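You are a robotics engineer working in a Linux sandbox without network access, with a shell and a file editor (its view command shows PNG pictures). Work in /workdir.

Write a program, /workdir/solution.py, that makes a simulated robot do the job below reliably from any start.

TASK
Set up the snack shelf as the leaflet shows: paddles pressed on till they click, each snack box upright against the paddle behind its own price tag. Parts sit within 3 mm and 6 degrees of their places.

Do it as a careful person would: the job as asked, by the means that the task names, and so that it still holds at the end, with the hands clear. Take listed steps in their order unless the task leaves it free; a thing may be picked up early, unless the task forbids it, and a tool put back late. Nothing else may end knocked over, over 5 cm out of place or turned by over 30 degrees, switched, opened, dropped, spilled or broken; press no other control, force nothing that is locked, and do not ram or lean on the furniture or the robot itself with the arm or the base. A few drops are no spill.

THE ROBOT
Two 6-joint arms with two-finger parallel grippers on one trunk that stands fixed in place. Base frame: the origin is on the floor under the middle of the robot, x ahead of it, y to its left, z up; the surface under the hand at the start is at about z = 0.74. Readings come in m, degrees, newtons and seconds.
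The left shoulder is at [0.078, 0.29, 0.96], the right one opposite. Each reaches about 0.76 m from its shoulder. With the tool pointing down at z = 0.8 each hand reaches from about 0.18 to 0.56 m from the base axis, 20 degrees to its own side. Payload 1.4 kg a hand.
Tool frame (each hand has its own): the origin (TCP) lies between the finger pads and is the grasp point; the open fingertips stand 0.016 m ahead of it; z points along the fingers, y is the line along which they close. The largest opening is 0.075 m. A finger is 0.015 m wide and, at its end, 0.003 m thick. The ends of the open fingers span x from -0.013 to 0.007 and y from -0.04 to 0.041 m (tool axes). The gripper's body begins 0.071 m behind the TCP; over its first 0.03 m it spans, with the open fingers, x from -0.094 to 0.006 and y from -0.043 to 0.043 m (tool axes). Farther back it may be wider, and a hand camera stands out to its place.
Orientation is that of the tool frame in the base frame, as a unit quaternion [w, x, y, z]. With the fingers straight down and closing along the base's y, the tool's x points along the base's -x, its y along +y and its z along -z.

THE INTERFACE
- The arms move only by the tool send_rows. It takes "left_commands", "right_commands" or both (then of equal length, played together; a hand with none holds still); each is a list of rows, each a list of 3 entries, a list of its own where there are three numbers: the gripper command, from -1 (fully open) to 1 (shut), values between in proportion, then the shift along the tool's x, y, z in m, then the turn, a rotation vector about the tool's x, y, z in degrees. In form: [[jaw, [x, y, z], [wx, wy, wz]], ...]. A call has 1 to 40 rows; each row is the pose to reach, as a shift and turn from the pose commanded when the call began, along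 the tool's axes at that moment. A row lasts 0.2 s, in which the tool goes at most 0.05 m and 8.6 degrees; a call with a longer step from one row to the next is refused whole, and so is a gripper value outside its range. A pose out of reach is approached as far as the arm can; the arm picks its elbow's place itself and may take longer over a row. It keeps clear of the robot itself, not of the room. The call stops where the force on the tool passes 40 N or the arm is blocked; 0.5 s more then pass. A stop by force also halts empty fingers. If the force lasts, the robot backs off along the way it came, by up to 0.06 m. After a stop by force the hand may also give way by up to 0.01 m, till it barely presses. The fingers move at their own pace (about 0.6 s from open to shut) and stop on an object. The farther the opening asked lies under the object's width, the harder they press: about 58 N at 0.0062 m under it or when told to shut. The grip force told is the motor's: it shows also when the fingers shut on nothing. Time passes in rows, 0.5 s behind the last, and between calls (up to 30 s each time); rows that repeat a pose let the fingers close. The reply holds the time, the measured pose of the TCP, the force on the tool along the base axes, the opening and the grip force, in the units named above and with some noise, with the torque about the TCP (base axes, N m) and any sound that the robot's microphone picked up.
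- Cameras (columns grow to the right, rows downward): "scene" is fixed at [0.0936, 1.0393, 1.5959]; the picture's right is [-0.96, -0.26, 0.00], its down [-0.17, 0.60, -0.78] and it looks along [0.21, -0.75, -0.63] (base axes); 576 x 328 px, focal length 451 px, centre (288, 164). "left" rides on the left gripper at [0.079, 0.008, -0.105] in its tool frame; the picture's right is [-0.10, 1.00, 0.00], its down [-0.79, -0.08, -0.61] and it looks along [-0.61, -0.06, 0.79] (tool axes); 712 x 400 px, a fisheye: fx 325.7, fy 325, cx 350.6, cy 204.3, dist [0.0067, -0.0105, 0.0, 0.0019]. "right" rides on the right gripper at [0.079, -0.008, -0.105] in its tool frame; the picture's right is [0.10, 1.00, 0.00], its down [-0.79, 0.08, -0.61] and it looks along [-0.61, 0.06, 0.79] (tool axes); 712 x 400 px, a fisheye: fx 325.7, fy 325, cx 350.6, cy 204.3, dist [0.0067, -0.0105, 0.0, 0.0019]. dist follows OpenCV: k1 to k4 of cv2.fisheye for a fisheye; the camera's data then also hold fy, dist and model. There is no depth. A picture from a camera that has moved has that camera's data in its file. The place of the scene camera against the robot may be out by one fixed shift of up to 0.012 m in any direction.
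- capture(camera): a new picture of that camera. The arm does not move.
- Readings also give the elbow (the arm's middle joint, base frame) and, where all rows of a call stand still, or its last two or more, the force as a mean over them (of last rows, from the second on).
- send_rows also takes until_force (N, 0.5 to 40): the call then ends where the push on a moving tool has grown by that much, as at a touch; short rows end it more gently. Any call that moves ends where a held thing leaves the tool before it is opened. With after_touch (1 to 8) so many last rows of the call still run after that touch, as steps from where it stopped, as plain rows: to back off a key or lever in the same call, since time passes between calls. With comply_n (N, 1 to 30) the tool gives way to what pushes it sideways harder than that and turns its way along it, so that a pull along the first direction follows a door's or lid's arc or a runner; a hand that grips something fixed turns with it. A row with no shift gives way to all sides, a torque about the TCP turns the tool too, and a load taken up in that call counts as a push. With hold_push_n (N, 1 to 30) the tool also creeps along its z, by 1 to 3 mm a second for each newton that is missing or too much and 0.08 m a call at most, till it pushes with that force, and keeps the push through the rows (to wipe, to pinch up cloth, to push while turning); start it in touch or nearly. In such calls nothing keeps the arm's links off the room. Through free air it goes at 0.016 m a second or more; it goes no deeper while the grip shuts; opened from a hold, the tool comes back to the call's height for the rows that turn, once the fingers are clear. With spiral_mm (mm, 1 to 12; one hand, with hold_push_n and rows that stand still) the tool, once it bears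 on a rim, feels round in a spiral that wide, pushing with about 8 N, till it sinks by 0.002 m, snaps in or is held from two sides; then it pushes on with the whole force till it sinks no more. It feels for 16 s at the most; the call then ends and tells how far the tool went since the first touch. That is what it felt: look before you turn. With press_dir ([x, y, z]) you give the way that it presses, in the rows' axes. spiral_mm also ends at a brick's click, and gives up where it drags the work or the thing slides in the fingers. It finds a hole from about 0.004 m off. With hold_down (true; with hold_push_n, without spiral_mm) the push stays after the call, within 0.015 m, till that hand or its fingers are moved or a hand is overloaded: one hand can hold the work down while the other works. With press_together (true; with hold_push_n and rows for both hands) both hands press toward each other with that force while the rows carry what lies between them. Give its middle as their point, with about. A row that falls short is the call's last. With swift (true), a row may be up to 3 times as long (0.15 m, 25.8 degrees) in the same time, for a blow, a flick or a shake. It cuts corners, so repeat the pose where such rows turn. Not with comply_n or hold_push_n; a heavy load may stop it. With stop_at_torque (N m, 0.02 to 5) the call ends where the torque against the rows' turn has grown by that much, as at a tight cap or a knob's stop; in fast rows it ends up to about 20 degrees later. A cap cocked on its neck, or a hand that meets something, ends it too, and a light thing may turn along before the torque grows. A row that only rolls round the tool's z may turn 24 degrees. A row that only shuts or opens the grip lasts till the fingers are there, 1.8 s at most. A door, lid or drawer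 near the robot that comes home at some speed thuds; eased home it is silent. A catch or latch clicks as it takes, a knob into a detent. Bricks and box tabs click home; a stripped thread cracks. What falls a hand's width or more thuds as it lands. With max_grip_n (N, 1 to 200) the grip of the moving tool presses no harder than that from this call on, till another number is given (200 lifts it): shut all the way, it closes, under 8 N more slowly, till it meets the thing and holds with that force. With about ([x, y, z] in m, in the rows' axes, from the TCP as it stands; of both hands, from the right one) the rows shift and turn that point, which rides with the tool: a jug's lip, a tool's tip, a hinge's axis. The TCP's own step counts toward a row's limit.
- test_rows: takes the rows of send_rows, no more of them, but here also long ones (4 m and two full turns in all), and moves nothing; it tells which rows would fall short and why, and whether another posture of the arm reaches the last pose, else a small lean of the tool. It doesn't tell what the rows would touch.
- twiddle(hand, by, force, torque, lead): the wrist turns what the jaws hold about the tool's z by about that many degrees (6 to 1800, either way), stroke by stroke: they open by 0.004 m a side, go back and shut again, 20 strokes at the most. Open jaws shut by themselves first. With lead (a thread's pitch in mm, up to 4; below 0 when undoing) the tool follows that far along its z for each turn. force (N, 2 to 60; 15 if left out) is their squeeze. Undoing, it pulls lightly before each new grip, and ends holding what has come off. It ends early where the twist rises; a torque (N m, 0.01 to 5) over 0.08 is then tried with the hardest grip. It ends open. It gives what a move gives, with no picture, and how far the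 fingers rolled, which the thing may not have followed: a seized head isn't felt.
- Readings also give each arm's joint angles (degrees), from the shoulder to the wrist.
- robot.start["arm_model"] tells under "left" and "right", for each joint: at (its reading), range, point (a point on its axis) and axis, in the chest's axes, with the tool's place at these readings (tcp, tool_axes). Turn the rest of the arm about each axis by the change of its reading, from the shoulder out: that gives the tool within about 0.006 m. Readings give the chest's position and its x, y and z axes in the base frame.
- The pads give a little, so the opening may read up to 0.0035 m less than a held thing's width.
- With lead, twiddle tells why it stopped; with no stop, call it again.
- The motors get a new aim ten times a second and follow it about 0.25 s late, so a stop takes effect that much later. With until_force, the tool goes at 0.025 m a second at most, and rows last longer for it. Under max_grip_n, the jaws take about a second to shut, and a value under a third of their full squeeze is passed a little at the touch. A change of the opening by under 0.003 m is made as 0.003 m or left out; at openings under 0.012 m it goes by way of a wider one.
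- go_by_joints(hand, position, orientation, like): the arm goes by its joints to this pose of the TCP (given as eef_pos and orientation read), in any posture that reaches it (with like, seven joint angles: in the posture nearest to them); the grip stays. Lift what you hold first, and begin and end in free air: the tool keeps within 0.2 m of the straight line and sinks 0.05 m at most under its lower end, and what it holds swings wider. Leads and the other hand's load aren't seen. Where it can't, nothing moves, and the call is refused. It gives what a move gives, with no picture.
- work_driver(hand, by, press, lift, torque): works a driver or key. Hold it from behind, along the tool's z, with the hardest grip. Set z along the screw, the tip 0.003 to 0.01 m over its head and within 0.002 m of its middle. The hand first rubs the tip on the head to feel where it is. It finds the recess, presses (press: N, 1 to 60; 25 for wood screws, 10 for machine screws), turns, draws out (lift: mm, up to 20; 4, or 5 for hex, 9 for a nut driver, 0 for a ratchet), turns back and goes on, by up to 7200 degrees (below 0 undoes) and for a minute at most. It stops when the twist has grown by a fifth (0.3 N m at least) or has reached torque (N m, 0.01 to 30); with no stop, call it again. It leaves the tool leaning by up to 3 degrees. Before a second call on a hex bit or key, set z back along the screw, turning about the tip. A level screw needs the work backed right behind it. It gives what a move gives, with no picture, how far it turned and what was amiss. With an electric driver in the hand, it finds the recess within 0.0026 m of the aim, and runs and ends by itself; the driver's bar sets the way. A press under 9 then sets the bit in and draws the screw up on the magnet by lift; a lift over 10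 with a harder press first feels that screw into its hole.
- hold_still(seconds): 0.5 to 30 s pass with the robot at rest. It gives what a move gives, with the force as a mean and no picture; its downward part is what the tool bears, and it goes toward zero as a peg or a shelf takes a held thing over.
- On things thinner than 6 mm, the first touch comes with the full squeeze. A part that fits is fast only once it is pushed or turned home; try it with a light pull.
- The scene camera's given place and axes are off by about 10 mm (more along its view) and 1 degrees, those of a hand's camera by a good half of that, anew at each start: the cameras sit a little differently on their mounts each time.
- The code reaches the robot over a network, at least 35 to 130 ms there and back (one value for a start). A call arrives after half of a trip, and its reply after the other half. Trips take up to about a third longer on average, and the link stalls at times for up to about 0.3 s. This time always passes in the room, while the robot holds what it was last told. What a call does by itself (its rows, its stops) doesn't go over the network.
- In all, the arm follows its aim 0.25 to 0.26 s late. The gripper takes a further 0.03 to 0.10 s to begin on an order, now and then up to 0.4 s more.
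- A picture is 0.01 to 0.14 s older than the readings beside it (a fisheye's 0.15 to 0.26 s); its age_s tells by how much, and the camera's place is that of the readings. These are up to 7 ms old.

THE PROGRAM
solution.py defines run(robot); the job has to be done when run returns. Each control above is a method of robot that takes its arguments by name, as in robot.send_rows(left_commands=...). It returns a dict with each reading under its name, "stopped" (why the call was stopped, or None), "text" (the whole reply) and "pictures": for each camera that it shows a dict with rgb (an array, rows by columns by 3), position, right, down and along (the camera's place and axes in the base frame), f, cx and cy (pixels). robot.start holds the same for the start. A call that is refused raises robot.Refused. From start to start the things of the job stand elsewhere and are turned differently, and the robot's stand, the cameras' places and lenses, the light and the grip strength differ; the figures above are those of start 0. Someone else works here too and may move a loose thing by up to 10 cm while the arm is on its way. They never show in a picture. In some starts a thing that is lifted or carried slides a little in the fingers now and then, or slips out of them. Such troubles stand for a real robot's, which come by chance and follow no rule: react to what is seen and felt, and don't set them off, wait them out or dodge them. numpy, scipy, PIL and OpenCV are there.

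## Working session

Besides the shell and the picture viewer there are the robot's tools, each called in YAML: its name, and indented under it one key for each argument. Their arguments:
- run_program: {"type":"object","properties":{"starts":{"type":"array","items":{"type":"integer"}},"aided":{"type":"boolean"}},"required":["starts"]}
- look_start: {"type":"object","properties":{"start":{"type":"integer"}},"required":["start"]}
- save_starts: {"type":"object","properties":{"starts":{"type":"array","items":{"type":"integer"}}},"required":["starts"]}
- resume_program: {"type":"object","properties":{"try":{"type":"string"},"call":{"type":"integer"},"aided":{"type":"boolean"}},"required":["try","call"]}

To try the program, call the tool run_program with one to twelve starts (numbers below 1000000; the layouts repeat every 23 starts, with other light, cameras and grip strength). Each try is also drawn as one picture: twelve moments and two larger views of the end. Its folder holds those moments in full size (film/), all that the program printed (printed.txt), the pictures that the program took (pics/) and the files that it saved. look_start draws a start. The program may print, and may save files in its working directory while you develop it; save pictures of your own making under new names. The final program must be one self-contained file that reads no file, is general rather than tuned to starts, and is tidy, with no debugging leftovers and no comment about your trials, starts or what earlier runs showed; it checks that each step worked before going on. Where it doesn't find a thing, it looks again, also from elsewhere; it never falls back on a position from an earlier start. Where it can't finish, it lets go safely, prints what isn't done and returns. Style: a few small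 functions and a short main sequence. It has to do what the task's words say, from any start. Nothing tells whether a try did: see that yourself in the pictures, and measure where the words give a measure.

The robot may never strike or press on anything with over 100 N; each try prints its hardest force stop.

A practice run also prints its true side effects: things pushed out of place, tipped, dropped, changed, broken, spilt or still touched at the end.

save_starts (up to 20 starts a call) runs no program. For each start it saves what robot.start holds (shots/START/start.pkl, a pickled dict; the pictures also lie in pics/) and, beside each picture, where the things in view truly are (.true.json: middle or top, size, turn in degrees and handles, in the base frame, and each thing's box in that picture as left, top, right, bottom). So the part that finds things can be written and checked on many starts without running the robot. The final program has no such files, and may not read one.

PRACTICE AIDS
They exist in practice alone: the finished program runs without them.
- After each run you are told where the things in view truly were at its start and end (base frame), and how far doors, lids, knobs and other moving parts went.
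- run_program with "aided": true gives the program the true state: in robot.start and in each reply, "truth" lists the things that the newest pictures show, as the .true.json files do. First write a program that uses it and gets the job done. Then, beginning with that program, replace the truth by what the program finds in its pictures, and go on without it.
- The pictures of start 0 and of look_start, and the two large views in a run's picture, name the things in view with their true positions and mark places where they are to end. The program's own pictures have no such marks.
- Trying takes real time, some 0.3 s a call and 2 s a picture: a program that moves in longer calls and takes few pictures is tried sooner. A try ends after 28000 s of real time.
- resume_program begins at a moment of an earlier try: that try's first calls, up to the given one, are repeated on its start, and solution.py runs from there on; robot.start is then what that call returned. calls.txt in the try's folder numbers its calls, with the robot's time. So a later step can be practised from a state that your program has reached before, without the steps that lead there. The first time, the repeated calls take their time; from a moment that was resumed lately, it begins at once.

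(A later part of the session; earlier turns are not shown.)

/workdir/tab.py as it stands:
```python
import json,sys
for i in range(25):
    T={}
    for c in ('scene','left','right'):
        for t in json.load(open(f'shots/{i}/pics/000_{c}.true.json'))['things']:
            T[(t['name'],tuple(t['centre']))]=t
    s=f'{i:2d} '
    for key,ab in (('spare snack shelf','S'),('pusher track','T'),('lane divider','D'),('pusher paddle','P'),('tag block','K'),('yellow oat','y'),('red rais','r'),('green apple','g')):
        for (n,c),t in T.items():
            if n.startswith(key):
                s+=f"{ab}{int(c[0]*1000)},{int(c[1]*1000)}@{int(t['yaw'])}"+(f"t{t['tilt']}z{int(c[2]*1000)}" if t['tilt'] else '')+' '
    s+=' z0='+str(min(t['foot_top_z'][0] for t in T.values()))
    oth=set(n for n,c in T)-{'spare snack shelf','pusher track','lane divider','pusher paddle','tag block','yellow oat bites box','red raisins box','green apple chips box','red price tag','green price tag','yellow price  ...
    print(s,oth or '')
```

```bash
cd /workdir; python3 -c "
import pickle, cv2, numpy as np
ims=[]
for i in range(12,24):
    s=pickle.load(open(f'shots/{i}/start.pkl','rb'))
    ims.append(s['pictures']['scene']['rgb'][:,:,::-1]); print(i, s['pictures']['scene']['position'], s['pictures']['scene']['f'], s['pictures']['left']['f'], s['pictures']['left']['cx'],s['pictures']['left']['cy'], s['pictures']['left']['dist'])
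g=np.vstack([np.hstack(ims[r*3:r*3+3]) for r in range(4)])
cv2.imwrite('v/a.png',g)
"; grep -o '{"name": "divider rack[^}]*}' shots/12/pics/*.true.json shots/19/pics/*.true.json
```

```text
12 [-0.0569  0.5439  2.0039] 450.6 325.7 350.6 204.3 [ 0.0067 -0.0105  0.      0.0019]
13 [-0.3948 -1.6375  2.2122] 450.6 325.7 350.6 204.3 [ 0.0067 -0.0105  0.      0.0019]
14 [-0.1239 -1.0614  2.0293] 450.6 325.7 350.6 204.3 [ 0.0067 -0.0105  0.      0.0019]
15 [-0.0921  0.7129  1.88  ] 450.6 325.7 350.6 204.3 [ 0.0067 -0.0105  0.      0.0019]
16 [0.1373 0.1348 2.1772] 450.6 325.7 350.6 204.3 [ 0.0067 -0.0105  0.      0.0019]
17 [0.0288 0.9508 1.7836] 450.6 325.7 350.6 204.3 [ 0.0067 -0.0105  0.      0.0019]
18 [-0.0514  0.7665  1.4784] 442.1 325.7 350.6 204.3 [ 0.0067 -0.0105  0.      0.0019]
19 [0.0678 1.0266 1.554 ] 450.6 325.7 350.6 204.3 [ 0.0067 -0.0105  0.      0.0019]
20 [-0.3631  1.0196  2.1974] 450.6 325.7 350.6 204.3 [ 0.0067 -0.0105  0.      0.0019]
21 [-0.3036 -0.7993  2.3095] 450.6 325.7 350.6 204.3 [ 0.0067 -0.0105  0.      0.0019]
22 [0.1744 0.1816 1.9008] 304.2 325.7 350.6 204.3 [ 0.0067 -0.0105  0.      0.0019]
23 [-0.335   0.8645  2.165 ] 450.6 325.7 350.6 204.3 [ 0.0067 -0.0105  0.      0.0019]
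shots/12/pics/000_left.true.json:{"name": "divider rack", "centre": [0.46, -0.32, 0.75], "size": [0.12, 0.07, 0.02], "yaw": 3.0, "tilt": 0, "foot_top_z": [0.74, 0.76], "box": [61, 208, 108, 272]}
shots/12/pics/000_right.true.json:{"name": "divider rack", "centre": [0.46, -0.32, 0.75], "size": [0.12, 0.07, 0.02], "yaw": 3.0, "tilt": 0, "foot_top_z": [0.74, 0.76], "box": [199, 103, 268, 199]}
shots/12/pics/000_scene.true.json:{"name": "divider rack", "centre": [0.46, -0.32, 0.75], "size": [0.12, 0.07, 0.02], "yaw": 3.0, "tilt": 0, "foot_top_z": [0.74, 0.76], "box": [334, 100, 371, 130]}
shots/19/pics/000_left.true.json:{"name": "divider rack", "centre": [0.348, -0.245, 0.75], "size": [0.12, 0.07, 0.02], "yaw": -6.0, "tilt": 0, "foot_top_z": [0.74, 0.76], "box": [126, 120, 176, 213]}
shots/19/pics/000_right.true.json:{"name": "divider rack", "centre": [0.348, -0.245, 0.75], "size": [0.12, 0.07, 0.02], "yaw": -6.0, "tilt": 0, "foot_top_z": [0.74, 0.76], "box": [273, 21, 355, 146]}
shots/19/pics/000_scene.true.json:{"name": "divider rack", "centre": [0.348, -0.245, 0.75], "size": [0.12, 0.07, 0.02], "yaw": -6.0, "tilt": 0, "foot_top_z": [0.74, 0.76], "box": [289, 157, 324, 170]}
```

View /workdir/v/a.png

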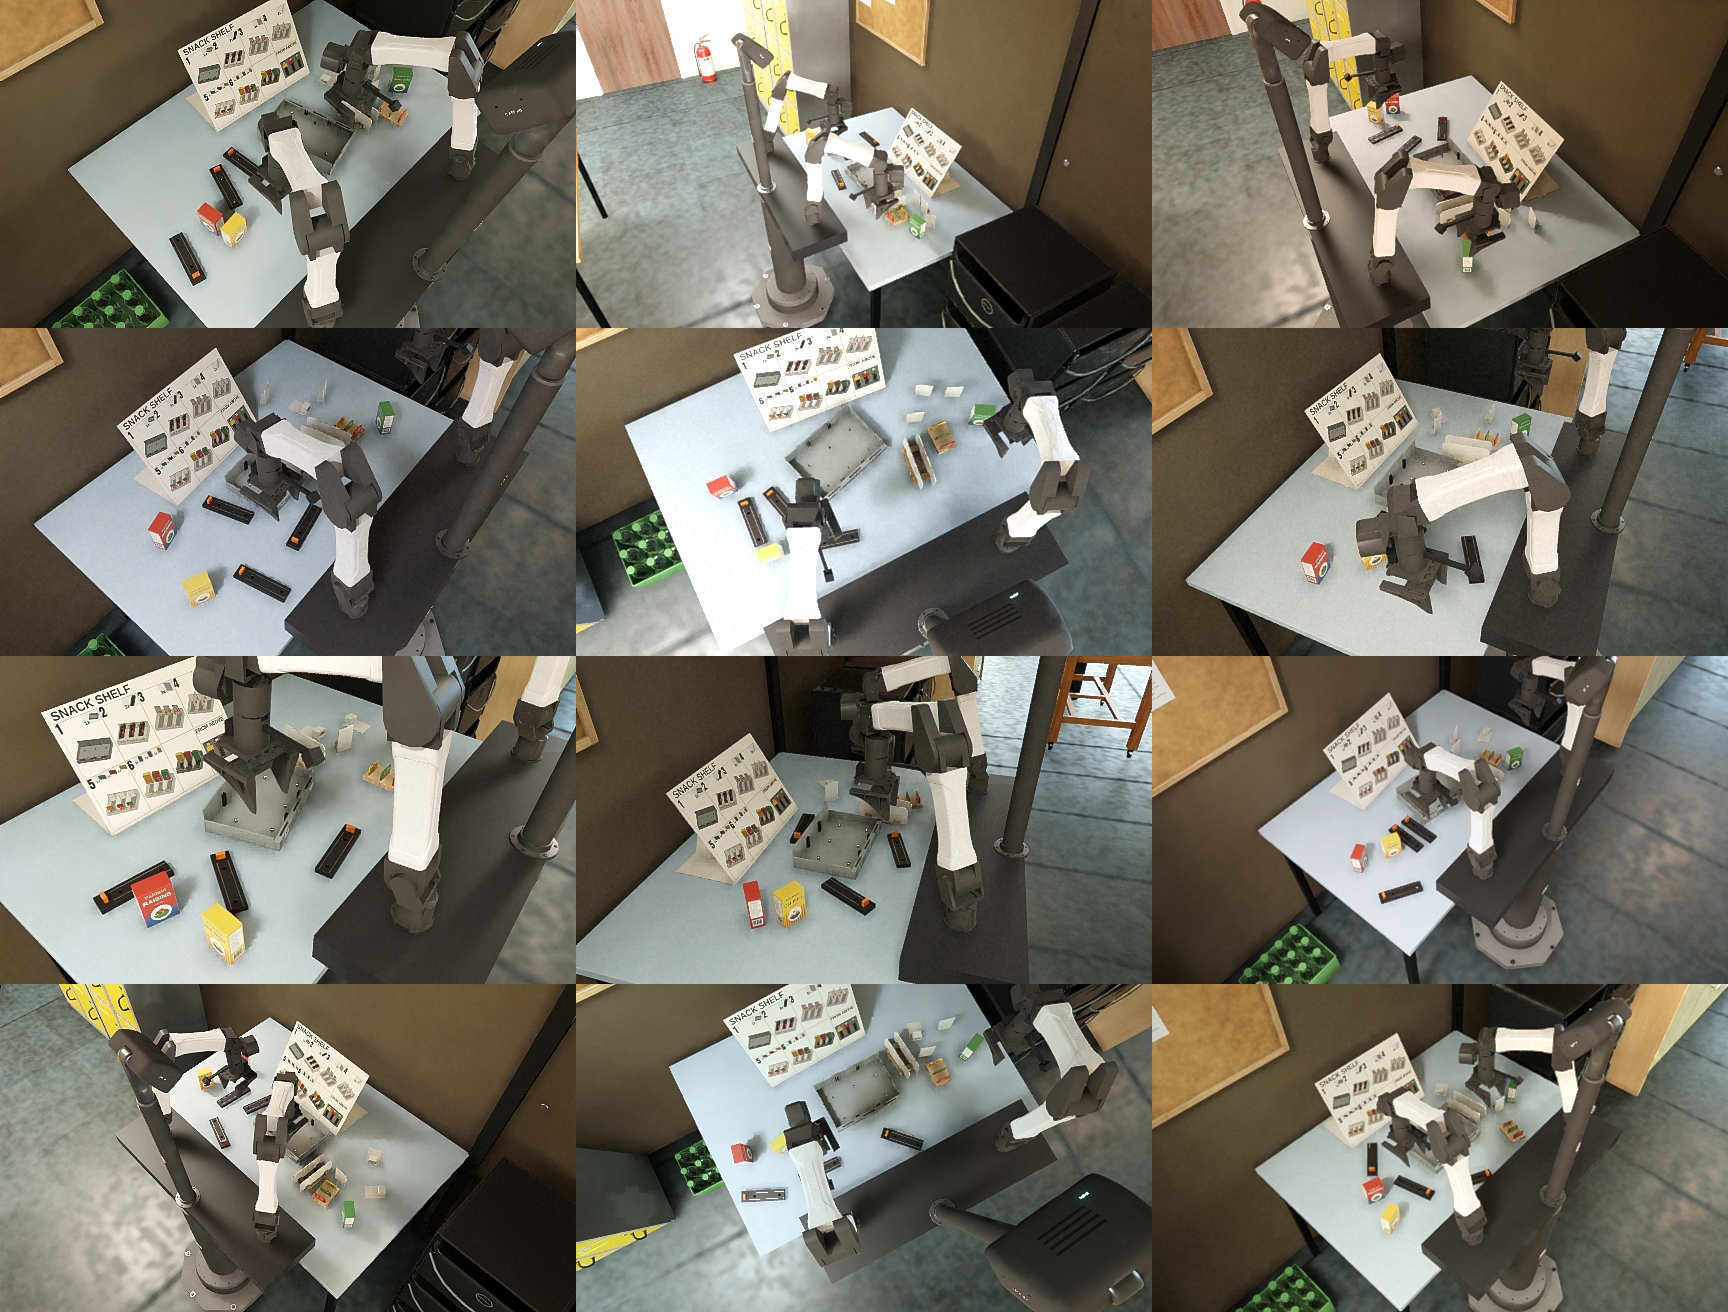

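```bash
cd /workdir; python3 -c "
import pickle, numpy as np
s=pickle.load(open('shots/0/start.pkl','rb')); c=s['pictures']['scene']
for u,v in ((203,114),(140,195),(82,184),(0,291),(198,51),(360,277)):
    d=c['along']+c['right']*(u-c['cx'])/c['f']+c['down']*(v-c['cy'])/c['f']
    print(c['position']+d*(0.74-c['position'][2])/d[2])
"
cat > solution.py <<'E'
import numpy as np, os, sys, time
from scipy.spatial.transform import Rotation as Rot

def pose(r, h):
    w,x,y,z = r[h+'_orientation']
    return np.array(r[h+'_eef_pos']), Rot.from_quat([x,y,z,w]).as_matrix()
DOWN=np.diag([-1.,1,-1])
def ori(yaw=0,pitch=0):
    return Rot.from_euler('z',yaw,degrees=True).as_matrix()@Rot.from_euler('y',-pitch,degrees=True).as_matrix()@DOWN
class Arm:
    def __init__(s, robot, h):
        s.r=robot; s.h=h; s.p,s.R=pose(robot.start,h); s.jaw=-1
    def go(s,p,R,**kw):
        p=np.array(p,float)
        d=s.R.T@(p-s.p); w=Rot.from_matrix(s.R.T@R).as_rotvec(degrees=True)
        n=int(max(np.linalg.norm(d)/.04,np.linalg.norm(w)/8))+1
        rows=[[s.jaw,list(d*k/n),list(w*k/n)] for k in range(1,n+1)]
        rows+= [rows[-1]]*2
        r=s.r.send_rows(**{s.h+'_commands':rows},**kw)
        s.p,s.R=p,R
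        pm,Rm=pose(r,s.h)
        print(s.h,'go',p.round(3),'err',((pm-p)*1000).round(1),Rot.from_matrix(Rm@R.T).as_rotvec(degrees=True).round(1),r['stopped'],r[s.h+'_joint angles'], list(r.get('pictures',{})))
        return r
def run(robot):
    print(os.getcwd(), os.listdir('.'), os.path.exists('/workdir/tab.py'), os.cpu_count(), sys.version)
    print([a for a in dir(robot) if not a.startswith('_')])
    L=Arm(robot,'left'); R=Arm(robot,'right')
    r=L.go([.45,.12,1.0],ori(0,10)); print(r['text']); print(r.keys())
    r=robot.capture(camera='left'); print(r['text'])
    for p,y,pi in (([.62,.12,.92],-5,20),([.66,.2,.90],-5,20),([.66,.08,.9],-5,20),([.66,.0,.9],-5,20),([.66,.2,.83],-5,25),([.66,.1,.85],-5,25),([.66,.0,.85],-5,25)):
        L.go(p,ori(y,pi)); robot.capture(camera='left')
    L.go([.6,.0,.95],ori(0,0))
    for p,y,pi in (([.42,.0,.9],0,-20),([.42,.0,.86],0,0),([.33,.0,.84],0,0),([.35,.0,.85],0,-30)):
        L.go(p,ori(y,pi)); robot.capture(camera='left')
    L.go([.35,.24,.9],ori(0,-30)); robot.capture(camera='left')
    L.go([.33,.24,.82],ori(0,-30)); robot.capture(camera='left')
    L.go([.35,.24,.95],ori(0,0))
    for p,y,pi in (([.28,-.23,.9],0,-20),([.24,-.23,.83],0,-10),([.45,-.2,.9],0,-20),([.6,-.22,.87],0,-10),([.55,-.31,.86],0,-10)):
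        R.go(p,ori(y,pi)); robot.capture(camera='right')
E
```

```text
[ 0.73892548 -0.18386186  0.74      ]
[0.73821033 0.25200699 0.74      ]
[0.92307179 0.25422326 0.74      ]
[0.87929099 0.61997251 0.74      ]
[ 0.97011571 -0.65669281  0.74      ]
[0.10443299 0.36833746 0.74      ]
```

run_program:
  starts: [0]
  aided: true

```text
start 0: the program ran to its end; ended at 36 s after 40 calls; force stops 0; side effects: none; picture: runs/004_start0/film.png
truly, at the start (base frame, m): spare snack shelf middle [0.463, 0.004, 0.775], turned -90.0 degrees; lane divider middle [0.496, -0.168, 0.775], turned -85.0 degrees; lane divider middle [0.5, -0.212, 0.775], turned -85.0 degrees; pusher track middle [0.387, 0.244, 0.755], turned 104.0 degrees; yellow price tag middle [0.313, -0.238, 0.761], turned -106.0 degrees; yellow oat bites box middle [0.336, 0.411, 0.787], turned -74.0 degrees; pusher track middle [0.246, 0.07, 0.755], turned 154.0 degrees; red price tag middle [0.244, -0.218, 0.761], turned -106.0 degrees; red raisins box middle [0.465, 0.372, 0.787], turned -108.0 degrees; pusher track middle [0.606, 0.259, 0.755], turned 48.0 degrees; green price tag middle [0.279, -0.228, 0.761], turned -106.0 degrees; green apple chips box middle [0.404, -0.392, 0.787], turned -63.0 degrees; pusher paddle middle [0.675, -0.221, 0.753], turned 33.0 degrees; pusher paddle middle [0.589, -0.316, 0.777], turned -72.0 degrees; pusher paddle middle [0.409, -0.291, 0.777], turned -98.0 degrees; tag block middle [0.279, -0.228, 0.747], turned -106.0 degrees
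truly, at the end (base frame, m): spare snack shelf middle [0.463, 0.004, 0.775], turned -90.0 degrees; lane divider middle [0.496, -0.168, 0.775], turned -85.0 degrees; lane divider middle [0.5, -0.212, 0.775], turned -85.0 degrees; pusher track middle [0.387, 0.244, 0.755], turned 104.0 degrees; yellow price tag middle [0.313, -0.238, 0.761], turned -106.0 degrees; yellow oat bites box middle [0.335, 0.413, 0.787], turned -75.0 degrees; pusher track middle [0.246, 0.07, 0.755], turned 154.0 degrees; red price tag middle [0.244, -0.218, 0.761], turned -106.0 degrees; red raisins box middle [0.465, 0.372, 0.787], turned -108.0 degrees; pusher track middle [0.606, 0.259, 0.755], turned 48.0 degrees; green price tag middle [0.279, -0.228, 0.761], turned -106.0 degrees; green apple chips box middle [0.404, -0.392, 0.787], turned -63.0 degrees; pusher paddle middle [0.675, -0.221, 0.753], turned 33.0 degrees; pusher paddle middle [0.589, -0.316, 0.777], turned -72.0 degrees; pusher paddle middle [0.409, -0.291, 0.777], turned -98.0 degrees; tag block middle [0.279, -0.228, 0.747], turned -106.0 degrees
ht_joint angles', 'right_elbow', "left joints allow a turn about the tool's z of", 'chest position', 'chest axes', 'truth', 'pictures'])
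taken
left go [0.62 0.12 0.92] err [-96.  -15.2  69. ] [-4.5 -0.6  4. ] None [22.2, 50.8, 0.0, 29.2, 79.1, 93.4, 21.3] []
left go [0.66 0.2  0.9 ] err [-132.2    6.3   46.8] [0.9 7.8 4.7] None [11.3, 51.7, 0.0, 36.6, 79.9, 92.7, 10.7] []
left go [0.66 0.08 0.9 ] err [-88.6  58.4  68.9] [-3.9 -4.6  2.2] None [17.2, 58.4, 0.0, 20.4, 76.2, 92.8, 14.5] []
left go [0.66 0.   0.9 ] err [-82.9 132.2  60.7] [-4.6 -5.3  3.1] None [17.6, 58.2, 0.0, 23.0, 73.0, 92.9, 15.7] []
left go [0.66 0.2  0.83] err [-157.5  146.8   41.9] [0.4 9.6 4.9] None [-6.0, 36.8, 0.0, 79.8, 48.1, 88.3, -5.9] []
left go [0.66 0.1  0.85] err [-141.8  141.    54.3] [-0.5  6.1  2.7] None [7.1, 35.9, 0.0, 74.2, 50.9, 90.7, 5.0] []
left go [0.66 0.   0.85] err [-140.4  141.2   57.9] [-0.8  6.4  2.8] None [19.1, 42.6, 0.0, 62.2, 57.0, 94.3, 16.4] []
left go [0.6  0.   0.95] err [-71.  134.3   8.9] [ -2.3 -16.4  -0.1] None [18.9, 53.7, 0.0, 30.4, 79.7, 93.1, 18.4] []
left go [0.42 0.   0.9 ] err [-89.6 143.  -29.9] [ 0.7 -7.1  0.2] None [24.3, 32.8, 0.0, 91.1, 68.0, 85.3, 24.1] []
left go [0.42 0.   0.86] err [-87.8 139.6 -32.1] [-0.2 -6.2  0.3] None [28.2, 21.5, 0.0, 114.3, 38.6, 92.8, 28.4] []
left go [0.33 0.   0.84] err [-83.2 137.8 -41.7] [-0.2 -6.5  0.5] None [37.4, 12.7, 0.0, 135.1, 27.0, 93.9, 37.6] []
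left go [0.35 0.   0.85] err [-84.3 139.1 -36.4] [ 0.2 -9.2  0.8] None [27.5, 34.4, 0.0, 107.1, 57.1, 80.3, 26.8] []
left go [0.35 0.24 0.9 ] err [-99.5 134.5 -47.8] [-1.2 -6.9  1.9] None [-15.3, 24.4, 0.0, 114.3, 64.1, 94.1, -13.0] []
left go [0.33 0.24 0.82] err [-81.4 138.8  -5.1] [ 0.7 -7.2  0.7] None [-15.0, 28.8, 0.0, 117.9, 55.4, 96.0, -13.1] []
left go [0.35 0.24 0.95] err [-96.2 141.1 -39. ] [ 0.8 -8.7  1. ] None [-20.5, -10.5, 0.0, 129.0, 53.1, 87.7, -19.3] []
right go [ 0.28 -0.23  0.9 ] err [-6.2 -4.3  0.4] [-0.5  0.7  0.7] None [12.2, 20.8, 0.0, 105.6, 74.0, 86.4, 11.0] []
right go [ 0.24 -0.23  0.83] err [ 0.7  0.  -2.7] [ 0.5  1.7 -0. ] None [15.0, 14.7, 0.0, 128.9, 47.6, 86.6, 14.6] []
right go [ 0.45 -0.2   0.9 ] err [-29.2  -0.6 -20.4] [ 0.6 -6.1  0. ] None [12.5, 49.5, 0.0, 60.9, 83.1, 86.5, 12.0] []
right go [ 0.6  -0.22  0.87] err [-166.3   19.8    9.7] [1.  1.8 0. ] None [12.1, 50.8, 0.0, 57.8, 82.8, 86.5, 11.7] []
right go [ 0.55 -0.31  0.86] err [-185.8   15.4   12.5] [ 0.5  8.9 -0.9] None [0.4, 38.6, 0.0, 83.9, 76.4, 89.1, 1.0] []
```

```bash
cd /workdir; ls -R runs/004_start0 | head -40; head -c 3500 runs/004_start0/printed.txt; head -c 1500 runs/004_start0/calls.txt
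```

```text
runs/004_start0:
calls.txt
film
film.png
pics
printed.txt
solution.py

runs/004_start0/film:
00_0s.png
01_6s.png
02_6s.png
03_11s.png
04_16s.png
05_16s.png
06_22s.png
07_22s.png
08_28s.png
09_34s.png
10_34s.png
11_36s.png

runs/004_start0/pics:
000_left.json
000_left.png
000_right.json
000_right.png
000_scene.json
000_scene.png
002_left.json
002_left.png
004_left.json
004_left.png
006_left.json
006_left.png
009_left.json
009_left.png
011_left.json
011_left.png
013_left.json
/workdir/runs/004_start0 ['.link', 'solution.py', 'printed.txt', 'pics'] True 2 3.13.15 (main, Aug  5 2026, 12:25:43) [GCC 15.3.0]
['Refused', 'start']
left go [0.45 0.12 1.  ] err [ 16.5 -13.2   5.5] [-3.2 -4.4  0.2] None [24.3, 40.9, 0.0, 42.1, 82.6, 93.1, 24.4] []
time_s: 1.8
left_eef_pos: [0.4665, 0.1068, 1.0055]
left_orientation: [0.125, -0.004, 0.992, -0.028]
left_wrist_force: [-12.6, 5.0, -9.1]
left_mean force: [-10.11, 3.77, -6.51]
left_torque: [-0.37, -0.52, -0.01]
left_finger_gap: 0.0749
left_gripper_force: 0.1
left_joint angles: [24.3, 40.9, 0.0, 42.1, 82.6, 93.1, 24.4]
left_elbow: [0.2358, 0.221, 1.1591]
right_eef_pos: [0.279, -0.4334, 0.9901]
right_orientation: [-0.011, 0.005, 1.0, -0.003]
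right_wrist_force: [-0.6, -0.5, -1.4]
right_mean force: [-0.01, 0.03, -0.36]
right_torque: [0.01, 0.01, 0.04]
right_finger_gap: 0.0749
right_gripper_force: 0.0
right_joint angles: [-26.5, 6.0, 0.0, 96.3, 78.9, 90.8, -25.9]
right_elbow: [0.103, -0.3209, 1.2229]
left joints allow a turn about the tool's z of: [10.0, -90.0]
chest position: [-0.0002, -0.0002, 0.9598]
chest axes: [[1.0, 0.0, 0.0], [0.0, 1.0, 0.0], [0.0, 0.0, 1.0]]
dict_keys(['stopped', 'text', 'time_s', 'left_eef_pos', 'left_orientation', 'left_wrist_force', 'left_mean force', 'left_torque', 'left_finger_gap', 'left_gripper_force', 'left_joint angles', 'left_elbow', 'right_eef_pos', 'right_orientation', 'right_wrist_force', 'right_mean force', 'right_torque', 'right_finger_gap', 'right_gripper_force', 'right_joint angles', 'right_elbow', "left joints allow a turn about the tool's z of", 'chest position', 'chest axes', 'truth', 'pictures'])
taken
left go [0.62 0.12 0.92] err [-96.  -15.2  69. ] [-4.5 -0.6  4. ] None [22.2, 50.8, 0.0, 29.2, 79.1, 93.4, 21.3] []
left go [0.66 0.2  0.9 ] err [-132.2    6.3   46.8] [0.9 7.8 4.7] None [11.3, 51.7, 0.0, 36.6, 79.9, 92.7, 10.7] []
left go [0.66 0.08 0.9 ] err [-88.6  58.4  68.9] [-3.9 -4.6  2.2] None [17.2, 58.4, 0.0, 20.4, 76.2, 92.8, 14.5] []
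left go [0.66 0.   0.9 ] err [-82.9 132.2  60.7] [-4.6 -5.3  3.1] None [17.6, 58.2, 0.0, 23.0, 73.0, 92.9, 15.7] []
left go [0.66 0.2  0.83] err [-157.5  146.8   41.9] [0.4 9.6 4.9] None [-6.0, 36.8, 0.0, 79.8, 48.1, 88.3, -5.9] []
left go [0.66 0.1  0.85] err [-141.8  141.    54.3] [-0.5  6.1  2.7] None [7.1, 35.9, 0.0, 74.2, 50.9, 90.7, 5.0] []
left go [0.66 0.   0.85] err [-140.4  141.2   57.9] [-0.8  6.4  2.8] None [19.1, 42.6, 0.0, 62.2, 57.0, 94.3, 16.4] []
left go [0.6  0.   0.95] err [-71.  134.3   8.9] [ -2.3 -16.4  -0.1] None [18.9, 53.7, 0.0, 30.4, 79.7, 93.1, 18.4] []
left go [0.42 0.   0.9 ] err [-89.6 143.  -29.9] [ 0.7 -7.1  0.2] None [24.3, 32.8, 0.0, 91.1, 68.0, 85.3, 24.1] []
left go [0.42 0.   0.86] err [-87.8 139.6 -32.1] [-0.2 -6.2  0.3] None [28.2, 21.5, 0.0, 114.3, 38.6, 92.8, 28.4] []
left go [0.33 0.   0.84] err [-83.2 137.8 -41.7] [-0.2 -6.5  0.5] None [37.4, 12.7, 0.0, 135.1, 27.0, 93.9, 37.6] []
left go [0.35 0.   0.85] err [-84.3 139.1 -36.4] [ 0.2 -9.2  0.8] None [27.5, 34.4, 0.0, 107.1, 57.1, 80.3, 26.8] []
left go [0.35 0.24 0.9 ] err [-99.5 134.5 -47.8] [-1.2 -6.9  1.9] None [-15.3, 24.4, 0.0, 114.3, 64.1, 94.1, -13.0] []
left go [0.33 0.24 0.82] err [-81.4 138.8  -5.1] [ 0.7 -7.2  0.7] None [-15.0, 28.8, 0.0, 117.9, 55.4, 96.0, -13.1] []
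left go [0.35 0.24 0.95] err [-96.2 141.1 -39. ] [ 0.8 -8.7  1. ] None [-20.5, -10.5, 0.0, 129.0, 53.1, 87.7, -19.3] []
right go [ 0.28 -0.23  0.9 ] err [-6.2 -4.3  0.4] [-0.5  0.7  0.7] None [12.2, 20.8, 0.0, 105.6, 74.0, 86.41 1.8 s send_rows
2 1.9 s capture
3 3.0 s send_rows
4 3.1 s capture
5 4.7 s send_rows
6 4.8 s capture
7 5.9 s send_rows
8 6.0 s capture
9 6.9 s send_rows
10 7.0 s capture
11 9.2 s send_rows
12 9.4 s capture
13 11.0 s send_rows
14 11.1 s capture
15 12.8 s send_rows
16 12.9 s capture
17 13.9 s send_rows
18 16.0 s send_rows
19 16.1 s capture
20 17.8 s send_rows
21 17.9 s capture
22 19.5 s send_rows
23 19.7 s capture
24 21.5 s send_rows
25 21.6 s capture
26 24.1 s send_rows
27 24.2 s capture
28 25.8 s send_rows
29 25.9 s capture
30 27.8 s send_rows
31 30.0 s send_rows
32 30.1 s capture
33 31.8 s send_rows
34 31.9 s capture
35 33.6 s send_rows
36 33.7 s capture
37 34.5 s send_rows
38 34.6 s capture
39 36.3 s send_rows
40 36.4 s capture
```

```bash
cd /workdir; mkdir -p dev; cat > dev/kin.py <<'E'
import numpy as np
from scipy.spatial.transform import Rotation as Rot
def rv(v): return Rot.from_rotvec(v).as_matrix()
def T(R=None,p=None):
    M=np.eye(4)
    if R is not None: M[:3,:3]=R
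    if p is not None: M[:3,3]=p
    return M
def fk_model(m,q):
    M=np.eye(4)
    for a,p,q0,qi in zip(m['axis'],m['point'],m['at'],q):
        R=rv(np.array(a)*np.radians(qi-q0)); M=M@T(R,np.array(p)-R@p)
    return M@T(np.array(m['tool_axes']).T,m['tcp'])
E
python3 - <<'E'
import sys; sys.path.insert(0,'dev')
from kin import *
import pickle
np.set_printoptions(precision=4,suppress=True)
for i in (0,1,5,11):
  s=pickle.load(open(f'shots/{i}/start.pkl','rb'))
  print(s['chest position'],s['chest axes'])
  for h in ('left','right'):
    m=s['arm_model'][h]
    q=[0,0,0,90,90,90,0]
    M=np.eye(4); pts=[];axs=[]
    for a,p,q0,qi in zip(m['axis'],m['point'],m['at'],q):
        pts.append((M@np.r_[p,1])[:3]); axs.append(M[:3,:3]@a)
        R=rv(np.array(a)*np.radians(qi-q0)); M=M@T(R,np.array(p)-R@p)
    if i==0: print(h); print(np.c_[pts,axs]); print(fk_model(m,q))
    else: print(fk_model(m,q)[:3,3], np.array(pts)[4])
E
```

```text
[-0.0002, -0.0002, 0.9598] [[1.0, 0.0, 0.0], [0.0, 1.0, 0.0], [0.0, 0.0, 1.0]]
left
[[ 0.06    0.3    -0.0409  0.      0.     -1.    ]
 [ 0.08    0.2999 -0.     -0.      1.      0.    ]
 [ 0.08    0.2999 -0.      0.      0.      0.    ]
 [ 0.08    0.3     0.264  -0.      1.      0.    ]
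 [ 0.325   0.3     0.324  -0.      1.     -0.    ]
 [ 0.3645  0.3001  0.25    1.      0.      0.    ]
 [ 0.3249  0.3     0.2147  0.      0.0001  1.    ]]
[[-1.     -0.     -0.      0.281 ]
 [-0.      1.     -0.0001  0.3   ]
 [-0.     -0.     -1.      0.0837]
 [ 0.      0.      0.      1.    ]]
right
[[ 0.06   -0.3    -0.0409  0.      0.      1.    ]
 [ 0.08   -0.3     0.     -0.      1.0001  0.    ]
 [ 0.08   -0.3     0.      0.      0.      0.    ]
 [ 0.08   -0.3     0.264  -0.      1.0001  0.    ]
 [ 0.325  -0.3     0.324  -0.      1.0001 -0.    ]
 [ 0.3645 -0.3     0.25   -1.     -0.      0.0001]
 [ 0.325  -0.2999  0.2147 -0.0001 -0.     -1.    ]]
[[-1.     -0.0001 -0.0001  0.281 ]
 [-0.0001  1.     -0.     -0.3   ]
 [ 0.0001 -0.0001 -1.      0.0837]
 [ 0.      0.      0.      1.    ]]
[0.0, -0.0001, 0.9598] [[1.0, -0.0002, 0.0], [0.0002, 1.0, 0.0], [0.0, 0.0, 1.0]]
[0.281  0.3    0.0838] [0.325 0.3   0.324]
[ 0.281  -0.3     0.0836] [ 0.325 -0.3    0.324]
[0.0002, 0.0001, 0.9601] [[1.0, -0.0002, 0.0], [0.0002, 1.0, 0.0], [0.0, 0.0, 1.0]]
[0.281  0.3    0.0837] [0.325 0.3   0.324]
[ 0.281  -0.3     0.0837] [ 0.325 -0.3    0.324]
[-0.0002, -0.0, 0.96] [[1.0, -0.0002, 0.0], [0.0002, 1.0, 0.0], [0.0, 0.0, 1.0]]
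[0.281  0.3    0.0837] [0.325 0.3   0.324]
[ 0.281  -0.3001  0.0837] [ 0.325 -0.3    0.324]
```

```bash
cd /workdir; cat > dev/kin.py <<'E'
import numpy as np
from scipy.spatial.transform import Rotation as Rot
def rv(v): return Rot.from_rotvec(v).as_matrix()
def T(R=None,p=None):
    M=np.eye(4)
    if R is not None: M[:3,:3]=R
    if p is not None: M[:3,3]=p
    return M
def Rx(a): return rv([np.radians(a),0,0])
def Ry(a): return rv([0,np.radians(a),0])
def Rz(a): return rv([0,0,np.radians(a)])
DOWN=np.diag([-1.,1,-1])
def ori(yaw=0,pitch=0,roll=0): return Rz(yaw)@Ry(-pitch)@DOWN@Rz(roll)
SIDE={'left':1,'right':-1}
LO=np.array([-148,-88,2,-88,2,-118.])+5; HI=np.array([173,118,175,88,178,118.])-5
def ik(h,M):
    """joint angles (6), margin"""
    s=SIDE[h]; R=M[...,:3,:3]; x,z=R[...,0],R[...,2]
    W=M[...,:3,3]-.1663*z-.044*x-np.array([.06,.3*s,.96])
    az=np.arctan2(W[...,1],W[...,0]); c,sn=np.cos(az),np.sin(az); o=0*c
    u=np.stack([c,sn,o],-1); n=np.stack([-sn,c,o],-1)
    zu,zn=(z*u).sum(-1),(z*n).sum(-1)
    phi=np.arctan2(zu,z[...,2])%(2*np.pi)
    q6=np.arcsin(np.clip(zn,-1,1))
    a6=-u*np.cos(phi)[...,None]+np.array([0,0,1.])*np.sin(phi)[...,None]
    y0=np.cross(z,-a6)
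    q7=np.arctan2((x*y0).sum(-1),-(x*a6).sum(-1))
    r=np.hypot(W[...,0],W[...,1])-.02-.074*np.sin(phi); hh=W[...,2]-.074*np.cos(phi)
    l1,l2,off=.264,np.hypot(.245,.06),np.arctan2(.06,.245)
    ce=(r*r+hh*hh-l1*l1-l2*l2)/(2*l1*l2); e=np.arccos(np.clip(ce,-1,1))
    q2=np.arctan2(r,hh)-np.arctan2(l2*np.sin(e),l1+l2*np.cos(e)); q4=e+off
    q=np.degrees(np.stack([-s*az,q2,q4,phi-q2-q4,np.pi/2+s*q6,-s*q7],-1))
    m=np.minimum(np.minimum(q-LO,HI-q).min(-1),np.where(ce>1,-(ce-1)*200-10,np.degrees(e)-10))
    return q,m
def fk(h,q):
    s=SIDE[h]
    M=T(Rz(-s*q[0]),[.06,.3*s,.96])@T(Ry(q[1]),[.02,0,0])@T(Ry(q[2]-90),[0,0,.264])@T(Ry(q[3]-90),[.245,0,.06])@T(Rx(s*(q[4]-90)),[0,0,-.074])@T(Rz(s*q[5]))
    return M@T(DOWN,[-.044,0,-.1663])
def pose(r,h):
    w,x,y,z=r[h+'_orientation']
    return T(Rot.from_quat([x,y,z,w]).as_matrix(),r[h+'_eef_pos'])
def joints(r,h): return np.delete(r[h+'_joint angles'],2)
if __name__=='__main__':
    import pickle
    np.set_printoptions(precision=4,suppress=True)
    for h in SIDE:
        s=pickle.load(open('shots/0/start.pkl','rb'))
        print(ik(h,pose(s,h)),joints(s,h)); print(fk(h,joints(s,h))-pose(s,h))
        q=np.array([20,30,70,40,60,-50.]); print(ik(h,fk(h,q)))
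E
python3 dev/kin.py
python3 - <<'E'
import sys; sys.path.insert(0,'/workdir/dev')
from kin import *
# min forward pitch (tool yaw 0) for reach
for z in (.76,.80,.86):
  print('z',z)
  for x in (.35,.4,.45,.5,.55,.6,.65,.7,.75):
    row=[]
    for y in (.3,.2,.1,0,-.1,-.2):
        ok=[p for p in range(0,80,2) if ik('left',T(ori(0,p),[x,y,z]))[1]>0]
        row.append(f'{ok[0]:3d}' if ok else '  -')
    print(x,*row)
E
```

```text
(array([28.67  , 11.0442, 96.7978, 71.964 , 90.3649, 27.9818]), np.float64(11.035953802806588)) [28.6 11.1 96.7 72.  90.3 27.9]
[[-0.      0.0002 -0.0005  0.0004]
 [ 0.0002  0.     -0.001   0.0001]
 [ 0.0004 -0.001  -0.      0.0002]
 [ 0.      0.      0.      0.    ]]
(array([ 20.,  30.,  70.,  40.,  60., -50.]), np.float64(43.00000000000006))
(array([-26.5586,   5.9325,  96.2849,  78.8122,  90.7623, -25.8642]), np.float64(4.187830509582881)) [-26.5   6.   96.3  78.9  90.8 -25.9]
[[ 0.0001 -0.0017 -0.0029 -0.0003]
 [-0.0017  0.      0.0007  0.0003]
 [ 0.003   0.0007  0.0001 -0.0002]
 [ 0.      0.      0.      0.    ]]
(array([ 20.,  30.,  70.,  40.,  60., -50.]), np.float64(43.00000000000006))
z 0.76
0.35   0   0   0   0   0  34
0.4   0   0   0   0   8  44
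0.45   0   0   0   0  20  54
0.5   0   0   0  12  32  66
0.55   2   4  10  22  42   -
0.6  14  16  22  34  56   -
0.65  24  28  34  48  76   -
0.7  38  40  48  62   -   -
0.75  52  54  64   -   -   -
z 0.8
0.35   0   0   0   0   0  36
0.4   0   0   0   0  10  46
0.45   0   0   0   0  22  54
0.5   0   0   0  12  32  64
0.55   2   4  12  24  44   -
0.6  14  16  24  36  56   -
0.65  26  28  36  48  72   -
0.7  38  40  48  62   -   -
0.75  52  54  62   -   -   -
z 0.86
0.35   0   0   0   0   4  42
0.4   0   0   0   0  16  50
0.45   0   0   0   6  26  58
0.5   0   0   4  16  36  66
0.55   6   8  16  28  46  78
0.6  18  20  26  38  58   -
0.65  28  32  38  50  72   -
0.7  40  42  50  64   -   -
0.75  54  56  64   -   -   -
```

```bash
cd /workdir; cat > dev/mot.py <<'E'
import numpy as np, pickle
from kin import *
inv=np.linalg.inv
def delta(A,B):
    D=inv(A)@B
    return D[:3,3],Rot.from_matrix(D[:3,:3]).as_rotvec(degrees=True)
CAM={'left':(np.array([.079,.008,-.105]),np.array([-.61,-.06,.79])),'right':(np.array([.079,-.008,-.105]),np.array([-.61,.06,.79]))}
LOG=[]
class Arm:
    def __init__(s,robot,h):
        s.r=robot; s.h=h; s.cmd=pose(robot.start,h); s.jaw=-1; s.last=robot.start
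    def send(s,Ms,**kw):
        rows=[]
        for M in Ms:
            d,w=delta(s.cmd,M); rows.append([s.jaw,d.tolist(),w.tolist()])
        r=s.r.send_rows(**{s.h+'_commands':rows},**kw); s.cmd=Ms[-1]; s.last=r
        return r
    def go(s,M,quiet=False,**kw):
        q0,_=ik(s.h,s.cmd); q1,m=ik(s.h,M)
        if m<0: print('UNREACHABLE',M[:3,3],q1); return None
        n=1
        while True:
            Ms=[fk(s.h,q0+(q1-q0)*k/n) for k in range(1,n)]+[M]
            if all(np.linalg.norm(d)<.045 and np.linalg.norm(w)<8.3 for d,w in map(delta,[s.cmd]+Ms,Ms)): break
            n+=1
        r=s.send(Ms+[M],**kw)
        P=pose(r,s.h)
        if not quiet: print(s.h,'go',M[:3,3].round(3),'err',((P-M)[:3,3]*1000).round(1),'dq',(joints(r,s.h)-q1).round(1),r['stopped'],r[s.h+'_wrist_force'])
        return r
    def shot(s,tag=''):
        r=s.r.capture(camera=s.h)
        LOG.append(dict(h=s.h,tag=tag,pic=r['pictures'][s.h],tool=pose(s.last,s.h),q=joints(s.last,s.h),cmd=s.cmd,gap=s.last[s.h+'_finger_gap'],truth=r.get('truth')))
        return r
    def aim(s,pt,dist,yaw,pitch):
        R=ori(yaw,pitch); c,a=CAM[s.h]
        a=a+np.array([.79,.08*SIDE[s.h],.61])*-0.0
        return T(R,np.array(pt)-R@(c+a*dist))
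def dump(): pickle.dump(LOG,open('log.pkl','wb'))
E
cat > solution.py <<'E'
import sys; sys.path.insert(0,'/workdir/dev')
from mot import *
def run(robot):
    L=Arm(robot,'left'); R=Arm(robot,'right')
    def see(A,p,y,pi,tag,ro=0):
        if A.go(T(ori(y,pi,ro),p)): A.shot(tag)
    for p,y,pi in (([.58,.08,.97],-5,50),([.68,.17,.96],0,50),([.68,.05,.96],-10,55),([.66,-.05,.96],-20,55),([.66,-.05,.88],-20,50),([.67,.06,.88],-10,45),([.67,.18,.88],0,40)):
        see(L,p,y,pi,'leaf')
    for p,y,pi in (([.44,.03,.92],0,20),([.42,.03,.86],0,5),([.44,.09,.83],0,0),([.36,.08,.82],0,0),([.34,.03,.80],0,25),([.5,.08,.84],0,10),([.46,.06,.85],-70,0),([.40,.06,.84],-80,-10)):
        see(L,p,y,pi,'shelf')
    for p,y,pi in (([.39,.22,.86],0,0),([.39,.244,.80],0,-20),([.37,.244,.80],-70,0),([.33,.244,.80],14,0)):
        see(L,p,y,pi,'track')
    L.go(T(ori(0,0),[.33,.2,.95]))
    for p,y,pi,t in (([.28,-.23,.9],0,0,'tag'),([.26,-.23,.82],0,-10,'tag'),([.24,-.23,.81],-16,20,'tag'),([.28,-.23,.84],70,0,'tag'),([.40,-.29,.85],0,0,'pad'),([.47,-.2,.87],0,0,'div'),([.48,-.22,.85],70,0,'div'),([.62,-.22,.86],0,25,'pad'),([.66,-.221,.81],0,30,'pad'),([.58,-.31,.85],0,15,'pad'),([.58,-.31,.85],50,15,'pad')):
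        see(R,p,y,pi,t)
    dump()
E
```

```text
(no output)
```

run_program:
  starts: [0]
  aided: true

```text
start 0: the program ran to its end; ended at 59 s after 57 calls; force stops 0; side effects: none; picture: runs/005_start0/film.png
truly, at the start (base frame, m): spare snack shelf middle [0.463, 0.004, 0.775], turned -90.0 degrees; lane divider middle [0.496, -0.168, 0.775], turned -85.0 degrees; lane divider middle [0.5, -0.212, 0.775], turned -85.0 degrees; pusher track middle [0.387, 0.244, 0.755], turned 104.0 degrees; yellow price tag middle [0.313, -0.238, 0.761], turned -106.0 degrees; yellow oat bites box middle [0.336, 0.411, 0.787], turned -74.0 degrees; pusher track middle [0.246, 0.07, 0.755], turned 154.0 degrees; red price tag middle [0.244, -0.218, 0.761], turned -106.0 degrees; red raisins box middle [0.465, 0.372, 0.787], turned -108.0 degrees; pusher track middle [0.606, 0.259, 0.755], turned 48.0 degrees; green price tag middle [0.279, -0.228, 0.761], turned -106.0 degrees; green apple chips box middle [0.404, -0.392, 0.787], turned -63.0 degrees; pusher paddle middle [0.675, -0.221, 0.753], turned 33.0 degrees; pusher paddle middle [0.589, -0.316, 0.777], turned -72.0 degrees; pusher paddle middle [0.409, -0.291, 0.777], turned -98.0 degrees; tag block middle [0.279, -0.228, 0.747], turned -106.0 degrees
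truly, at the end (base frame, m): spare snack shelf middle [0.463, 0.004, 0.775], turned -90.0 degrees; lane divider middle [0.496, -0.168, 0.775], turned -85.0 degrees; lane divider middle [0.5, -0.212, 0.775], turned -85.0 degrees; pusher track middle [0.387, 0.244, 0.755], turned 104.0 degrees; yellow price tag middle [0.313, -0.238, 0.761], turned -106.0 degrees; yellow oat bites box middle [0.336, 0.411, 0.787], turned -74.0 degrees; pusher track middle [0.246, 0.07, 0.755], turned 154.0 degrees; red price tag middle [0.244, -0.218, 0.761], turned -106.0 degrees; red raisins box middle [0.465, 0.372, 0.787], turned -108.0 degrees; pusher track middle [0.606, 0.259, 0.755], turned 48.0 degrees; green price tag middle [0.279, -0.228, 0.761], turned -106.0 degrees; green apple chips box middle [0.404, -0.392, 0.787], turned -63.0 degrees; pusher paddle middle [0.675, -0.221, 0.753], turned 33.0 degrees; pusher paddle middle [0.589, -0.316, 0.777], turned -72.0 degrees; pusher paddle middle [0.409, -0.291, 0.777], turned -98.0 degrees; divider rack middle [0.498, -0.19, 0.75], turned 5.0 degrees
0.1  2.4 -1.8 -0.3 -1.1 -1.1] None [9.0, -6.2, 1.7]
left go [0.42 0.03 0.86] err [-2.2  0.6  0.3] dq [ 0.5 -0.9  1.5 -0.8  0.9 -0.4] None [-8.4, 5.4, -1.7]
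left go [0.44 0.09 0.83] err [ 4.2 -0.1  8.9] dq [ 0.1 -1.2 -0.  -0.1  0.9  1.1] None [-3.1, 1.8, 1.7]
left go [0.36 0.08 0.82] err [-1.   2.4 -4.9] dq [-0.   1.7 -1.4  1.5  0.4 -0.8] None [7.0, -4.1, -0.9]
left go [0.34 0.03 0.8 ] err [-4.6  0.7 -6.7] dq [-0.   1.5 -1.1  1.5 -1.3 -0.8] None [5.4, -6.0, -1.6]
left go [0.5  0.08 0.84] err [3.4 3.9 3.8] dq [-0.3 -1.4  1.7 -1.5  0.9  0.6] None [-12.6, 6.2, -1.0]
left go [0.46 0.06 0.85] err [3.4 2.2 8.5] dq [-0.3 -0.9 -0.2  0.1  0.6  1.1] None [-13.5, 9.3, -2.0]
left go [0.4  0.06 0.84] err [-5.4 -1.7 -8.4] dq [ 0.2  1.5 -0.6  0.7 -1.1  0.7] None [7.1, -7.2, -0.6]
left go [0.39 0.22 0.86] err [-1.4  2.1 -6.6] dq [ 0.1  1.6 -0.6  0.6  0.6 -1. ] None [8.4, -2.0, -0.8]
left go [0.39  0.244 0.8  ] err [-0.2  0.5  0.1] dq [ 0.2 -1.1  1.6 -1.5  0.7  0.5] None [-8.8, -0.3, 1.1]
left go [0.37  0.244 0.8  ] err [-3.2  0.1 -4.9] dq [-0.5  1.4 -0.7  0.8 -1.   0.9] None [6.7, -1.5, -1.9]
left go [0.33  0.244 0.8  ] err [-2.1 -2.6 -5.1] dq [ 0.4  1.7 -0.7  0.4 -0.7 -1.3] None [5.6, -2.7, -3.1]
left go [0.33 0.2  0.95] err [  0.2   1.  -10.8] dq [-0.7  1.1  1.2 -1.4 -0.7  0.5] None [-1.4, 0.2, -4.0]
right go [ 0.28 -0.23  0.9 ] err [ 0.8 -0.7 -2.3] dq [-0.1  1.4 -0.8  0.4  0.1 -0.9] None [7.7, 1.0, 0.9]
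right go [ 0.26 -0.23  0.82] err [ 2.  -1.3  4.1] dq [ 0.1 -0.5 -0.6  0.9  0.8  0.1] None [0.3, 0.4, 2.2]
right go [ 0.24 -0.23  0.81] err [-1.9 -0.9  0. ] dq [-0.9  0.5 -0.6  1.  -1.3 -1.4] None [5.8, -0.1, -0.5]
right go [ 0.28 -0.23  0.84] err [-1.1 -4.9 -0.4] dq [-0.5 -1.   1.2 -0.9  0.7  1.1] None [-4.7, -3.7, 0.3]
right go [ 0.4  -0.29  0.85] err [-0.1  0.   1.7] dq [ 0.4 -1.   0.9 -0.8  0.6 -1.2] None [-8.2, 0.2, 0.1]
right go [ 0.47 -0.2   0.87] err [ 0.3 -1.6  2.5] dq [-0.  -1.5  1.8 -1.5  0.3 -1. ] None [-12.4, -3.4, -1.7]
right go [ 0.48 -0.22  0.85] err [-2.3 -3.8 -8.3] dq [-0.4  1.6 -0.8  0.6  0.4  1.5] None [10.9, 1.7, 0.1]
right go [ 0.62 -0.22  0.86] err [-6.2  5.6  8.7] dq [ 0.5 -2.   1.8  0.3 -0.7 -1.1] None [-16.9, -2.5, -1.7]
right go [ 0.66  -0.221  0.81 ] err [-15.5   5.6 -15.6] dq [ 0.5 -0.4  3.3  0.5 -0.7  0.1] None [-1.2, -0.1, -2.6]
right go [ 0.58 -0.31  0.85] err [10.3 -1.6  0.6] dq [ 0.   1.8 -3.5  0.2  1.   1.1] None [10.9, 0.3, 1.1]
right go [ 0.58 -0.31  0.85] err [ 0.1 -2.2  7.7] dq [-0.1 -1.3  0.8 -0.4  0.8  1.2] None [-14.2, 0.6, -2.3]
```

```bash
cd /workdir; cat > dev/vw.py <<'E'
import pickle, cv2, numpy as np, sys
def load(run): 
    import glob
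    return pickle.load(open(glob.glob(f'/workdir/runs/{run}*/log.pkl')[0],'rb'))
def grid(ims,cols,out='/workdir/v/a.png',f=1):
    ims=[cv2.resize(i,None,fx=f,fy=f,interpolation=cv2.INTER_CUBIC if f>1 else cv2.INTER_AREA) if f!=1 else i for i in ims]
    H=max(i.shape[0] for i in ims);W=max(i.shape[1] for i in ims)
    ims=[np.pad(i,((0,H-i.shape[0]),(0,W-i.shape[1]),(0,0))) for i in ims]
    while len(ims)%cols: ims.append(ims[0]*0)
    g=np.vstack([np.hstack(ims[r:r+cols]) for r in range(0,len(ims),cols)])
    cv2.imwrite(out,np.ascontiguousarray(g[:,:,::-1]))
if __name__=='__main__':
    L=load(sys.argv[1]); idx=eval(sys.argv[2]); cols=int(sys.argv[3]); f=float(sys.argv[4])
    crop=eval(sys.argv[5]) if len(sys.argv)>5 else (0,0,712,400)
    ims=[]
    for i in idx:
        im=L[i]['pic']['rgb'][crop[1]:crop[3],crop[0]:crop[2]].copy()
        cv2.putText(im,str(i),(3,12),0,.4,(255,0,255),1); ims.append(im)
    grid(ims,cols,f=f,out=sys.argv[6] if len(sys.argv)>6 else '/workdir/v/a.png')
E
python3 -c "
import sys; sys.path.insert(0,'dev')
from vw import *
print([(i,l['tag']) for i,l in enumerate(load('005'))])"; python3 dev/vw.py 005 "range(6)" 2 1.3
```

```text
[(0, 'leaf'), (1, 'leaf'), (2, 'leaf'), (3, 'leaf'), (4, 'leaf'), (5, 'shelf'), (6, 'shelf'), (7, 'shelf'), (8, 'shelf'), (9, 'shelf'), (10, 'shelf'), (11, 'shelf'), (12, 'shelf'), (13, 'track'), (14, 'track'), (15, 'track'), (16, 'track'), (17, 'tag'), (18, 'tag'), (19, 'tag'), (20, 'tag'), (21, 'pad'), (22, 'div'), (23, 'div'), (24, 'pad'), (25, 'pad'), (26, 'pad'), (27, 'pad')]
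```

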